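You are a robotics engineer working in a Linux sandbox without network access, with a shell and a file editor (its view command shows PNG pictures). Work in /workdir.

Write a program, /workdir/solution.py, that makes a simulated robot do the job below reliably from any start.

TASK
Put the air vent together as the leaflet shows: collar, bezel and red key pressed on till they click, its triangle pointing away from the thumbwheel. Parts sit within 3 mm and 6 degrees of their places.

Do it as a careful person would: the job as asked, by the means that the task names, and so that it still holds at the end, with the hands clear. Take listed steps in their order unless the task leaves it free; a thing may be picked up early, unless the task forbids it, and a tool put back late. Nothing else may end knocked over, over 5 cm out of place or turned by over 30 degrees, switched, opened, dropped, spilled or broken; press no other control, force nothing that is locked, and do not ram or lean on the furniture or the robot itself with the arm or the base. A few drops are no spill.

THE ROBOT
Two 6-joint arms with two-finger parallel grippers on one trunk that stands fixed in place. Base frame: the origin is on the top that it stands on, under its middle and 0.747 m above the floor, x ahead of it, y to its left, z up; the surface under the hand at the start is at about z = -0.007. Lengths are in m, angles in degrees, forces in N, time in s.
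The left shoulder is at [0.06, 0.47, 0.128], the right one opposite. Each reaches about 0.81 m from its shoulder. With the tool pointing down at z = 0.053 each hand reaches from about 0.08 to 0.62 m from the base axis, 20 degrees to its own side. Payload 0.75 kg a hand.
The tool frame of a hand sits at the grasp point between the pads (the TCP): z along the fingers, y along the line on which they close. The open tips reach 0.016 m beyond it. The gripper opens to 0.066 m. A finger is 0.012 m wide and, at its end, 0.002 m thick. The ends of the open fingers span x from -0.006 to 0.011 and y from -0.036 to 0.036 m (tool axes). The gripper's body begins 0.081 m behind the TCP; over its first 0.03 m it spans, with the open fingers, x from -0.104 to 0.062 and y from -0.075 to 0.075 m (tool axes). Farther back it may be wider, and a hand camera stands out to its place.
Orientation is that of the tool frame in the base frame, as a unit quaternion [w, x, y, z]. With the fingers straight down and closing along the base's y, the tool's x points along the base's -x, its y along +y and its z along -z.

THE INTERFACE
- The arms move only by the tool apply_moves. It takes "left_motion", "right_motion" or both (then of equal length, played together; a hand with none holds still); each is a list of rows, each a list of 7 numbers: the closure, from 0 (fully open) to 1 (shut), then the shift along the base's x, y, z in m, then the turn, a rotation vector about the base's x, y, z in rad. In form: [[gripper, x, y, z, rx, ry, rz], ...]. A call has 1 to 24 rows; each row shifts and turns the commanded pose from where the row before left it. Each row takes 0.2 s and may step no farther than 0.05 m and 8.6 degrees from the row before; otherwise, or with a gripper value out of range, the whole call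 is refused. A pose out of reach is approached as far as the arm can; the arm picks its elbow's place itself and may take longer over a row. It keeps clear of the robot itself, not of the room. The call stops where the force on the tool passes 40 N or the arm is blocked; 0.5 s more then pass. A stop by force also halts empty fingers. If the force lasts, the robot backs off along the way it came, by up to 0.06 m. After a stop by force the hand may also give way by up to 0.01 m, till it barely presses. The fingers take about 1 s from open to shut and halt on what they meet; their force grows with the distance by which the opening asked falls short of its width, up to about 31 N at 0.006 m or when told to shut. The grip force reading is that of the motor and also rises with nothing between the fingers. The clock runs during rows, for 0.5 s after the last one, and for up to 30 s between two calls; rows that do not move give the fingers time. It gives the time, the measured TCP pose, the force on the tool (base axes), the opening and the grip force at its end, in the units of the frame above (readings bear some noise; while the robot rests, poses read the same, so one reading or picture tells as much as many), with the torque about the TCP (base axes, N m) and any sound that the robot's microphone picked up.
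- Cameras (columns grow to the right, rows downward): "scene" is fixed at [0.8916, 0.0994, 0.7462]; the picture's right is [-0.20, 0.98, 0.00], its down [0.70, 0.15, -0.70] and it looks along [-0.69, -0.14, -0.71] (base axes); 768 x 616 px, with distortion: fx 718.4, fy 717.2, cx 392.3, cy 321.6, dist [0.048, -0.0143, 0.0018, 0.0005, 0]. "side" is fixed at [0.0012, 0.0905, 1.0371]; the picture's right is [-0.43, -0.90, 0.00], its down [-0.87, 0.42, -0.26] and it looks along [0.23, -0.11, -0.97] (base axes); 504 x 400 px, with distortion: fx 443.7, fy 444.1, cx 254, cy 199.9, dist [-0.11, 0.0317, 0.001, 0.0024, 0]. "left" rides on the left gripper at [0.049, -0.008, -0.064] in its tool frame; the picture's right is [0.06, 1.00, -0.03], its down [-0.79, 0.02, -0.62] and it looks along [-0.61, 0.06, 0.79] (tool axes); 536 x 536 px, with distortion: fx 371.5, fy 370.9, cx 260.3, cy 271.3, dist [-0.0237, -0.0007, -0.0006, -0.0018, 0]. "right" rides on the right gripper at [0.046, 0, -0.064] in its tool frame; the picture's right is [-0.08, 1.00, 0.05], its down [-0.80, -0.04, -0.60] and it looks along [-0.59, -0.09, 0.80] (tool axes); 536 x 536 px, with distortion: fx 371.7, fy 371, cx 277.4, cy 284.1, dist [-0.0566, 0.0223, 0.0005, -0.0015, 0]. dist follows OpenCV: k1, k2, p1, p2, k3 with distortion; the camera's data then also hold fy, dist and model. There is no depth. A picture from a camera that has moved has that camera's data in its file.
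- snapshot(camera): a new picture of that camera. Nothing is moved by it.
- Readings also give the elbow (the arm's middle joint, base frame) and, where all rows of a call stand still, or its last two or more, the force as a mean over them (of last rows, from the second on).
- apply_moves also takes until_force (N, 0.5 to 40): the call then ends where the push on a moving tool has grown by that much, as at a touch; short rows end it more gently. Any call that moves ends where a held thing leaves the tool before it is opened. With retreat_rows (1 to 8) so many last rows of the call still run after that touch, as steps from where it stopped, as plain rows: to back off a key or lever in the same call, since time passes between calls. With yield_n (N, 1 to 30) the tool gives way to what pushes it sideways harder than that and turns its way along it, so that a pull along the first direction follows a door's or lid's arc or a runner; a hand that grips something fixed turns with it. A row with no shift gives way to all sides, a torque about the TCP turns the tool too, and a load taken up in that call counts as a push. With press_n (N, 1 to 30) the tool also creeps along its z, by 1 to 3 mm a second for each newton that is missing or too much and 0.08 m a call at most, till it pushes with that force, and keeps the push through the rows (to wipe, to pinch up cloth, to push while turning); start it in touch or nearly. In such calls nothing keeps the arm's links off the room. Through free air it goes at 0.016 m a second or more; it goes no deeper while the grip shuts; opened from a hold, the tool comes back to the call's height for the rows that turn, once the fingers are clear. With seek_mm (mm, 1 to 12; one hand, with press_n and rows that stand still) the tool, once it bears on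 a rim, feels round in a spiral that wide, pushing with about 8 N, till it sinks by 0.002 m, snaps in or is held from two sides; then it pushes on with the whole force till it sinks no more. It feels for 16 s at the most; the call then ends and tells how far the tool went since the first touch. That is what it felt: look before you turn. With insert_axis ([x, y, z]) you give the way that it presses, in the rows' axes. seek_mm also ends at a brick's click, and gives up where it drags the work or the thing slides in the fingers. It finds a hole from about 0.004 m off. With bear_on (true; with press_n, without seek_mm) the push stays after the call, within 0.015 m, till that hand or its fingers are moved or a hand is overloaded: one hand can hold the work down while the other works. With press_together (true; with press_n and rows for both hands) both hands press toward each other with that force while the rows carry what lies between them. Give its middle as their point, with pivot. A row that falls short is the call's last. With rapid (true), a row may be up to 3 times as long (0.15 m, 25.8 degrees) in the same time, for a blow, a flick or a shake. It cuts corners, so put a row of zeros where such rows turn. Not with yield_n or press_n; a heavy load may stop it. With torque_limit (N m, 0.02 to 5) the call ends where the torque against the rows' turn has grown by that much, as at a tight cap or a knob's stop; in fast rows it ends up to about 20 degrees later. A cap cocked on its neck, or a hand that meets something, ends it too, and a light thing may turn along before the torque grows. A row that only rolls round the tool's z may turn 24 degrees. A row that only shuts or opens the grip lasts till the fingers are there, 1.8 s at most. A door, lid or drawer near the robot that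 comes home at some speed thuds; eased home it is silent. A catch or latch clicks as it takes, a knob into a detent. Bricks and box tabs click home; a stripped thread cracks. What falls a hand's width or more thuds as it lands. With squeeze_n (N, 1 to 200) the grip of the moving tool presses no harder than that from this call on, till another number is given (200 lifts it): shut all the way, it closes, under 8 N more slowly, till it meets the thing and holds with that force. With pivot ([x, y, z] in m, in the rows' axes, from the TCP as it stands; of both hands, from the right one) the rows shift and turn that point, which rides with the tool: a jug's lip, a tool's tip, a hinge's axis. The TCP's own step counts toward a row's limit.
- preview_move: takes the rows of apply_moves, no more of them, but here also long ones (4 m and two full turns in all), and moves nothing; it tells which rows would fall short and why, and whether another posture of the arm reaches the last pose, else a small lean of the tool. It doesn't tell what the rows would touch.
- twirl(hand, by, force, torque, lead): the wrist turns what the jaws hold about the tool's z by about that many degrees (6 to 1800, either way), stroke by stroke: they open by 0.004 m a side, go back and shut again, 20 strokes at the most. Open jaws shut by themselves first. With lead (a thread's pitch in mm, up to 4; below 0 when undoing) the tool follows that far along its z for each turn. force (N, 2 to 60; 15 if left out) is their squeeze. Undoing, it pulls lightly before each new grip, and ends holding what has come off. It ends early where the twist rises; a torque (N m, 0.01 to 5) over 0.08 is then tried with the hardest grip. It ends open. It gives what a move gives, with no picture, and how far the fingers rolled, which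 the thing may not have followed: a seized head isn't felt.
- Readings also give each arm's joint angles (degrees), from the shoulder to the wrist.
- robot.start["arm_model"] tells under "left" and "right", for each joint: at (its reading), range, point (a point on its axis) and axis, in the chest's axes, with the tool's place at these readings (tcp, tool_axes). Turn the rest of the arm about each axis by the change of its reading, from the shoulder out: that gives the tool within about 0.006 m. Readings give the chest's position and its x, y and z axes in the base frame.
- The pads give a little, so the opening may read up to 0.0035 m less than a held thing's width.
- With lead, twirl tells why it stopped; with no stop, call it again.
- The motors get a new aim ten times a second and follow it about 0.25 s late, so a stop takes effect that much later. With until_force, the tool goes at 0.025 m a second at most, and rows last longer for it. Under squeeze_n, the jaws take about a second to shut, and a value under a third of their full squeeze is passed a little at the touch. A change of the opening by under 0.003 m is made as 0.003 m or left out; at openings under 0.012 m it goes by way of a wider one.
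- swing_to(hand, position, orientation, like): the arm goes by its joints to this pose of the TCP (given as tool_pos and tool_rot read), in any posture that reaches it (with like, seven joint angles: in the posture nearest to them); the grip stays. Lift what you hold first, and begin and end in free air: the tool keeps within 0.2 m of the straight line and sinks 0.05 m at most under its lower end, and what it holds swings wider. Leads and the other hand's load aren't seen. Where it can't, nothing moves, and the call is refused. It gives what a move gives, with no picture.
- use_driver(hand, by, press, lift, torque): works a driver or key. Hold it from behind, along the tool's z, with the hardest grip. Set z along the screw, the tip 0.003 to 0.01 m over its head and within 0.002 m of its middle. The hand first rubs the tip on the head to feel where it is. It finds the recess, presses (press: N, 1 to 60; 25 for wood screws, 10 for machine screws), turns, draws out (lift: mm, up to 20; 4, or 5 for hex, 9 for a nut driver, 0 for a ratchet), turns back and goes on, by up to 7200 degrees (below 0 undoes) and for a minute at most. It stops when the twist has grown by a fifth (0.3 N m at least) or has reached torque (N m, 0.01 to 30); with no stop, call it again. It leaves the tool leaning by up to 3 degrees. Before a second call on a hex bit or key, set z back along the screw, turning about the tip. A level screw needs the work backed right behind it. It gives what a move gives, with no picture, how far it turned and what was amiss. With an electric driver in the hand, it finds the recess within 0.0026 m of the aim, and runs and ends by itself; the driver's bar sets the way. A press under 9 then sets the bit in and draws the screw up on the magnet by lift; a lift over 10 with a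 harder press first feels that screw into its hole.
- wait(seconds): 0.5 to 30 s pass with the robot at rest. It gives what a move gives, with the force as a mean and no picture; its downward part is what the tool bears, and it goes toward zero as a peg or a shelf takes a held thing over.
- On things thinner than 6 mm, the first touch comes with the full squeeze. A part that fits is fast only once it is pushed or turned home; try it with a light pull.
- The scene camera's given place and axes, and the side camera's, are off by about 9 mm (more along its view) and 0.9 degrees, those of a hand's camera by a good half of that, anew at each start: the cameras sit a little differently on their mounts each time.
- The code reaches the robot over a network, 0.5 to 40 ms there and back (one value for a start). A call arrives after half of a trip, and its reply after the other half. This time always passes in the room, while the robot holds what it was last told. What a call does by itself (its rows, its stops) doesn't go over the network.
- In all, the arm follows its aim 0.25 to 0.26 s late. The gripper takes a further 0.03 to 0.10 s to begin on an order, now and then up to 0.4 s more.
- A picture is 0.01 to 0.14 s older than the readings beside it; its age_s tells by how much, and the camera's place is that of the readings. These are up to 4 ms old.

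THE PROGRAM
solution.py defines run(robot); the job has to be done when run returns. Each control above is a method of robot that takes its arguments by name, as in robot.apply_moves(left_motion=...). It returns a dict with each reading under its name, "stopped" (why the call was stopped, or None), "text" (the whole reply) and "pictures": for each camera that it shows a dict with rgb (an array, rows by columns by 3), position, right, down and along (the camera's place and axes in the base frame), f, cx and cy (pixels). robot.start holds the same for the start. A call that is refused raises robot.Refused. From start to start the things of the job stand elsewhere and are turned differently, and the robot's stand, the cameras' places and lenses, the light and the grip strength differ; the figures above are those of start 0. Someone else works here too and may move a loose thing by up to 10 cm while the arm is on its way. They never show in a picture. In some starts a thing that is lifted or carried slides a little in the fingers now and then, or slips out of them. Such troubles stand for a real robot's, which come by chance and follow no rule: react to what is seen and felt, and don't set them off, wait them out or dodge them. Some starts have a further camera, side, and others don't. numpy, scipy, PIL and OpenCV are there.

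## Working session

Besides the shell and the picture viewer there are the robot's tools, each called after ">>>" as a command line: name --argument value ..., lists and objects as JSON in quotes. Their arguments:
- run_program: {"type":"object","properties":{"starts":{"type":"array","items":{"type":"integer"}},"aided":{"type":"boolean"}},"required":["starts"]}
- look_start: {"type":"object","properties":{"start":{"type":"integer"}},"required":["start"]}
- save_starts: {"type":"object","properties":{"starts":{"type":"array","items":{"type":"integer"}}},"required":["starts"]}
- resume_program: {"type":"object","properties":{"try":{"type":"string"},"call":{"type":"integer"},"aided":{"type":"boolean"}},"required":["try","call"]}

Start 0 reads:
time_s: 0.0
left_tool_pos: [0.3336, 0.1137, 0.2222]
left_tool_rot: [-0.004, 0.004, 1.0, 0.006]
left_force: [0.1, 0.2, -0.7]
left_wrist_torque: [0.01, -0.03, 0.01]
left_gripper_width: 0.0659
left_grip_force: 0.1
left_joint angles: [52.5, 18.9, 0.0, 65.4, 0.0, 96.5, 52.1]
left_elbow: [0.154, 0.348, 0.393]
right_tool_pos: [0.3317, -0.119, 0.2597]
right_tool_rot: [-0.003, -0.002, 1.0, -0.006]
right_force: [-0.7, -1.7, -0.6]
right_wrist_torque: [0.0, -0.01, 0.02]
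right_gripper_width: 0.0659
right_grip_force: 0.0
right_joint angles: [52.3, 19.2, 0.0, 57.9, -0.1, 103.8, 52.0]
right_elbow: [0.154, -0.3478, 0.392]
chest position: [0.0002, 0.0, 0.1279]
chest axes: [[1.0, -0.0005, 0.0], [0.0005, 1.0, 0.0], [0.0, 0.0, 1.0]]
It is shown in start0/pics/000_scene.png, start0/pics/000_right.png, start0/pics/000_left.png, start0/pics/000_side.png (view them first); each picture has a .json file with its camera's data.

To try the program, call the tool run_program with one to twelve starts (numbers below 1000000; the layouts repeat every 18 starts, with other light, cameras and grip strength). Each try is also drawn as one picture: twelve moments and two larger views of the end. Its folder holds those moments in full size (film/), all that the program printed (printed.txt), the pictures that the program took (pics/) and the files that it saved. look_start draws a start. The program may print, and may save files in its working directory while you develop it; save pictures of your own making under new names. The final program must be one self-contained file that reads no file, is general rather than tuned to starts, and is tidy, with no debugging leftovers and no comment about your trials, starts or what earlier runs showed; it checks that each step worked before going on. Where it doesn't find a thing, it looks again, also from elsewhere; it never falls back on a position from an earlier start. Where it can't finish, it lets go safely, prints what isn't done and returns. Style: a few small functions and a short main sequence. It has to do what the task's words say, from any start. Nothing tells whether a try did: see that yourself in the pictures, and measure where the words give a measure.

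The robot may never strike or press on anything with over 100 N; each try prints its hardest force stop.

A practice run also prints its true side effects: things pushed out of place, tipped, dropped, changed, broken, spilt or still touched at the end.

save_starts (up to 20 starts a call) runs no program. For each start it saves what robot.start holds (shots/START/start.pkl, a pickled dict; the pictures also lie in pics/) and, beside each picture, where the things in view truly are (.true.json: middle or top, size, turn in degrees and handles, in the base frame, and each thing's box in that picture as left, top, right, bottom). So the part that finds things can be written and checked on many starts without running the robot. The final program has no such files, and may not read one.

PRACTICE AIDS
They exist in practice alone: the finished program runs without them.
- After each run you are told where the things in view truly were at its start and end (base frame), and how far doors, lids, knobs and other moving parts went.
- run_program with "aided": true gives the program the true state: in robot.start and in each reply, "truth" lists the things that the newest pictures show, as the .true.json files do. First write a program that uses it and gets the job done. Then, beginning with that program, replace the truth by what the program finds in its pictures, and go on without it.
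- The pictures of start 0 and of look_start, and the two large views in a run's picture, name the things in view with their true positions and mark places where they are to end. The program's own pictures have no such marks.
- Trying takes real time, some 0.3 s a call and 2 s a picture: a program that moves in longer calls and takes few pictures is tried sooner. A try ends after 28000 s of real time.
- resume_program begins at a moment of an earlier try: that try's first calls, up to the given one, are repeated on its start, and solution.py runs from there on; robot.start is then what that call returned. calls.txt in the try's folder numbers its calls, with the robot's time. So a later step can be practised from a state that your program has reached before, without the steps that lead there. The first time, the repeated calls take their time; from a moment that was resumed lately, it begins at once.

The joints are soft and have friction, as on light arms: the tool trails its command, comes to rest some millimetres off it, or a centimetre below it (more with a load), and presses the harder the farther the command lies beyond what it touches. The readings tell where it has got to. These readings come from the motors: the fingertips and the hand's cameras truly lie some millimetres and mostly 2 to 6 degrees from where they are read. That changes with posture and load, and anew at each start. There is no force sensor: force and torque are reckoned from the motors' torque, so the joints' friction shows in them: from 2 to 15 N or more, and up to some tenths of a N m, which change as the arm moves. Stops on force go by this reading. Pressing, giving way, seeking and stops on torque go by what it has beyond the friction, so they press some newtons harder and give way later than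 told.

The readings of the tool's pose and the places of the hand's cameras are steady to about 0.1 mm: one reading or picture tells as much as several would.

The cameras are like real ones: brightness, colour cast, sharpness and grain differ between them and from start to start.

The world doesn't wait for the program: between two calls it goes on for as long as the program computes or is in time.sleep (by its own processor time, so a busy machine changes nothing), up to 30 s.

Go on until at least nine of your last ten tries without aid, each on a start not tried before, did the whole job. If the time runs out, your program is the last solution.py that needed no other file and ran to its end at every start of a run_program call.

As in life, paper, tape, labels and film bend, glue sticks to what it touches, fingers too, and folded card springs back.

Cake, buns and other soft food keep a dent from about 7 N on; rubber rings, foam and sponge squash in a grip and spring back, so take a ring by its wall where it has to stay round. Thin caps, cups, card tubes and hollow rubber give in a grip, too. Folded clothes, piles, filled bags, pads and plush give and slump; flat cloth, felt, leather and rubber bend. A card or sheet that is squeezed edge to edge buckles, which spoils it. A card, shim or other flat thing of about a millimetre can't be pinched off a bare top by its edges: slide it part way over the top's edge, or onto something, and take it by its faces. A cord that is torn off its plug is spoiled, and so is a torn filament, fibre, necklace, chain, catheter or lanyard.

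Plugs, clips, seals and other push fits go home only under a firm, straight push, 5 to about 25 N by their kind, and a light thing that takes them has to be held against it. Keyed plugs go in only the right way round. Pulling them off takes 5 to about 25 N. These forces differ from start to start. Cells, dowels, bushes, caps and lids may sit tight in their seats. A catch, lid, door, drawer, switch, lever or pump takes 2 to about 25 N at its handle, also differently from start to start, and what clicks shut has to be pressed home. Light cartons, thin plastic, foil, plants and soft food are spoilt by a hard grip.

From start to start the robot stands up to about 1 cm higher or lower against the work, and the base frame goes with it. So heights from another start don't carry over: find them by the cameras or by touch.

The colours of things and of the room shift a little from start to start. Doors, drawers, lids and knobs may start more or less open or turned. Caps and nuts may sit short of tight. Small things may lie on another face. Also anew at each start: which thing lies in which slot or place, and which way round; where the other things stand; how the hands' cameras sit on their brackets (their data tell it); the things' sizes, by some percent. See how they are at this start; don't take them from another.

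```bash
cd /workdir; ls -laR . | head -50; cat start0/pics/*.json; nproc; free -g; python3 -c "import cv2, scipy, numpy; print(cv2.__version__, scipy.__version__, numpy.__version__)"; pip list 2>/dev/null
```

```text
.:
total 16
drwxr-xr-x  4 agent agent 4096 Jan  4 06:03 .
drwxr-xr-x 22 root  root  4096 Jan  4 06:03 ..
drwxr-xr-x  2 agent agent 4096 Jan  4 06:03 pics
drwxr-xr-x  3 agent agent 4096 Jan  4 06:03 start0

./pics:
total 8
drwxr-xr-x 2 agent agent 4096 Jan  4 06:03 .
drwxr-xr-x 4 agent agent 4096 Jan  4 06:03 ..

./start0:
total 12
drwxr-xr-x 3 agent agent 4096 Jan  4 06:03 .
drwxr-xr-x 4 agent agent 4096 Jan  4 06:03 ..
drwxr-xr-x 2 agent agent 4096 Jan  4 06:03 pics

./start0/pics:
total 1872
drwxr-xr-x 2 agent agent   4096 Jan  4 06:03 .
drwxr-xr-x 3 agent agent   4096 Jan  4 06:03 ..
-rw-r--r-- 1 agent agent    278 Jan  1  1970 000_left.json
-rw-r--r-- 1 agent agent 411335 Jan  1  1970 000_left.png
-rw-r--r-- 1 agent agent    277 Jan  1  1970 000_right.json
-rw-r--r-- 1 agent agent 390147 Jan  1  1970 000_right.png
-rw-r--r-- 1 agent agent    273 Jan  1  1970 000_scene.json
-rw-r--r-- 1 agent agent 738107 Jan  1  1970 000_scene.png
-rw-r--r-- 1 agent agent    274 Jan  1  1970 000_side.json
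-rw-r--r-- 1 agent agent 340324 Jan  1  1970 000_side.png
{"position": [0.2848, 0.106, 0.2864], "right": [-0.0469, 0.9979, 0.0456], "down": [0.7938, 0.0095, 0.6081], "along": [0.6064, 0.0647, -0.7925], "f": 371.5, "cx": 260.3, "cy": 271.3, "fy": 370.9, "dist": [-0.0237, -0.0007, -0.0006, -0.0018, 0], "model": "radial", "age_s": 0.054}{"position": [0.286, -0.1189, 0.3233], "right": [0.0803, 0.995, -0.0601], "down": [0.8042, -0.029, 0.5936], "along": [0.5889, -0.0959, -0.8025], "f": 371.7, "cx": 277.4, "cy": 284.1, "fy": 371.0, "dist": [-0.0566, 0.0223, 0.0005, -0.0015, 0], "model": "radial", "age_s": 0.052}{"position": [0.8916, 0.0994, 0.7462], "right": [-0.204, 0.979, 0.0], "down": [0.6991, 0.1456, -0.7001], "along": [-0.6854, -0.1428, -0.7141], "f": 718.4, "cx": 392.3, "cy": 321.6, "fy": 717.2, "dist": [0.048, -0.0143, 0.0018, 0.0005, 0], "model": "radial", "age_s": 0.045}{"position": [0.0012, 0.0905, 1.0371], "right": [-0.4347, -0.9006, 0.0], "down": [-0.8701, 0.4199, -0.2582], "along": [0.2325, -0.1122, -0.9661], "f": 443.7, "cx": 254.0, "cy": 199.9, "fy": 444.1, "dist": [-0.11, 0.0317, 0.001, 0.0024, 0], "model": "radial", "age_s": 0.031}2
               total        used        free      shared  buff/cache   available
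Mem:               3           0           3           0           0           3
Swap:              0           0           0
4.12.0 1.16.1 2.3.5
```

View /workdir/start0/pics/000_scene.png

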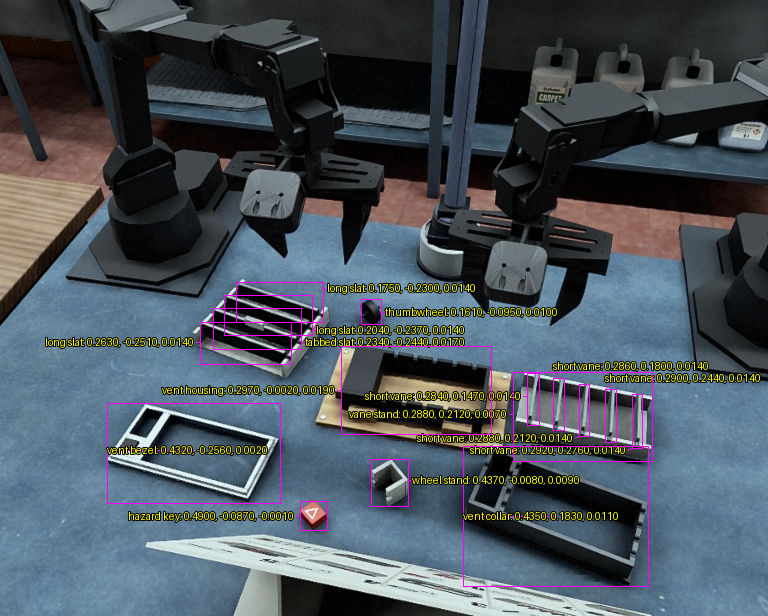

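View /workdir/start0/pics/000_right.png

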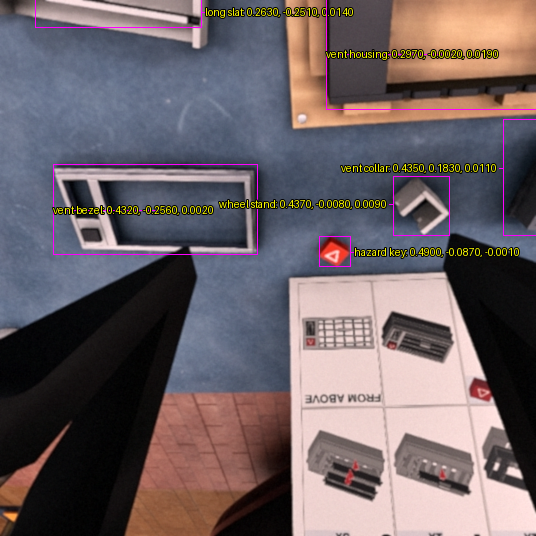

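View /workdir/start0/pics/000_left.png

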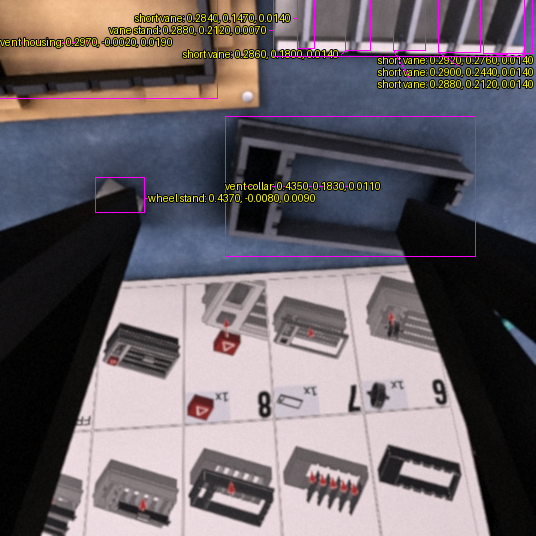

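View /workdir/start0/pics/000_side.png

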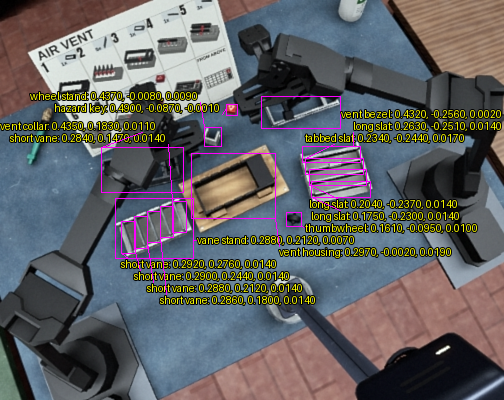

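>>> save_starts --starts '[0,1,2,3,4,5,6,7,8,9,10,11,12,13,14,15,16,17]'

```text
shots/0: start.pkl, pics/000_scene.true.json, pics/000_right.true.json, pics/000_left.true.json, pics/000_side.true.json
shots/1: start.pkl, pics/000_scene.true.json, pics/000_right.true.json, pics/000_left.true.json, pics/000_side.true.json
shots/2: start.pkl, pics/000_scene.true.json, pics/000_right.true.json, pics/000_left.true.json, pics/000_side.true.json
shots/3: start.pkl, pics/000_scene.true.json, pics/000_right.true.json, pics/000_left.true.json, pics/000_side.true.json
shots/4: start.pkl, pics/000_scene.true.json, pics/000_right.true.json, pics/000_left.true.json, pics/000_side.true.json
shots/5: start.pkl, pics/000_scene.true.json, pics/000_right.true.json, pics/000_left.true.json, pics/000_side.true.json
shots/6: start.pkl, pics/000_scene.true.json, pics/000_right.true.json, pics/000_left.true.json, pics/000_side.true.json
shots/7: start.pkl, pics/000_scene.true.json, pics/000_right.true.json, pics/000_left.true.json, pics/000_side.true.json
shots/8: start.pkl, pics/000_scene.true.json, pics/000_right.true.json, pics/000_left.true.json, pics/000_side.true.json
shots/9: start.pkl, pics/000_scene.true.json, pics/000_right.true.json, pics/000_left.true.json, pics/000_side.true.json
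shots/10: start.pkl, pics/000_scene.true.json, pics/000_right.true.json, pics/000_left.true.json, pics/000_side.true.json
shots/11: start.pkl, pics/000_scene.true.json, pics/000_right.true.json, pics/000_left.true.json, pics/000_side.true.json
shots/12: start.pkl, pics/000_scene.true.json, pics/000_right.true.json, pics/000_left.true.json, pics/000_side.true.json
shots/13: start.pkl, pics/000_scene.true.json, pics/000_right.true.json, pics/000_left.true.json, pics/000_side.true.json
shots/14: start.pkl, pics/000_scene.true.json, pics/000_right.true.json, pics/000_left.true.json, pics/000_side.true.json
shots/15: start.pkl, pics/000_scene.true.json, pics/000_right.true.json, pics/000_left.true.json, pics/000_side.true.json
shots/16: start.pkl, pics/000_scene.true.json, pics/000_right.true.json, pics/000_left.true.json, pics/000_side.true.json
shots/17: start.pkl, pics/000_scene.true.json, pics/000_right.true.json, pics/000_left.true.json, pics/000_side.true.json
```

>>> look_start --start 1

```text
time_s: 0.0
left_tool_pos: [0.3175, 0.1536, 0.2445]
left_tool_rot: [-0.004, 0.003, 1.0, 0.005]
left_force: [0.3, -0.4, -0.6]
left_wrist_torque: [0.06, 0.04, -0.01]
left_gripper_width: 0.066
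left_grip_force: 0.1
left_joint angles: [50.9, 10.4, 0.0, 73.5, 0.0, 97.0, 50.5]
left_elbow: [0.1311, 0.3828, 0.412]
right_tool_pos: [0.3358, -0.1067, 0.2203]
right_tool_rot: [-0.005, -0.003, 1.0, -0.004]
right_force: [-0.5, 1.0, 0.0]
right_wrist_torque: [-0.02, 0.04, 0.03]
right_gripper_width: 0.066
right_grip_force: 0.1
right_joint angles: [52.7, 20.4, 0.0, 63.5, 0.2, 96.8, 52.4]
right_elbow: [0.157, -0.342, 0.3881]
chest position: [0.0, -0.0001, 0.128]
chest axes: [[1.0, 0.0, 0.0], [0.0, 1.0, 0.0], [0.0, 0.0, 1.0]]
pictures: runs/002_start1/pics/000_scene.png, runs/002_start1/pics/000_right.png, runs/002_start1/pics/000_left.png, runs/002_start1/pics/000_side.png
```

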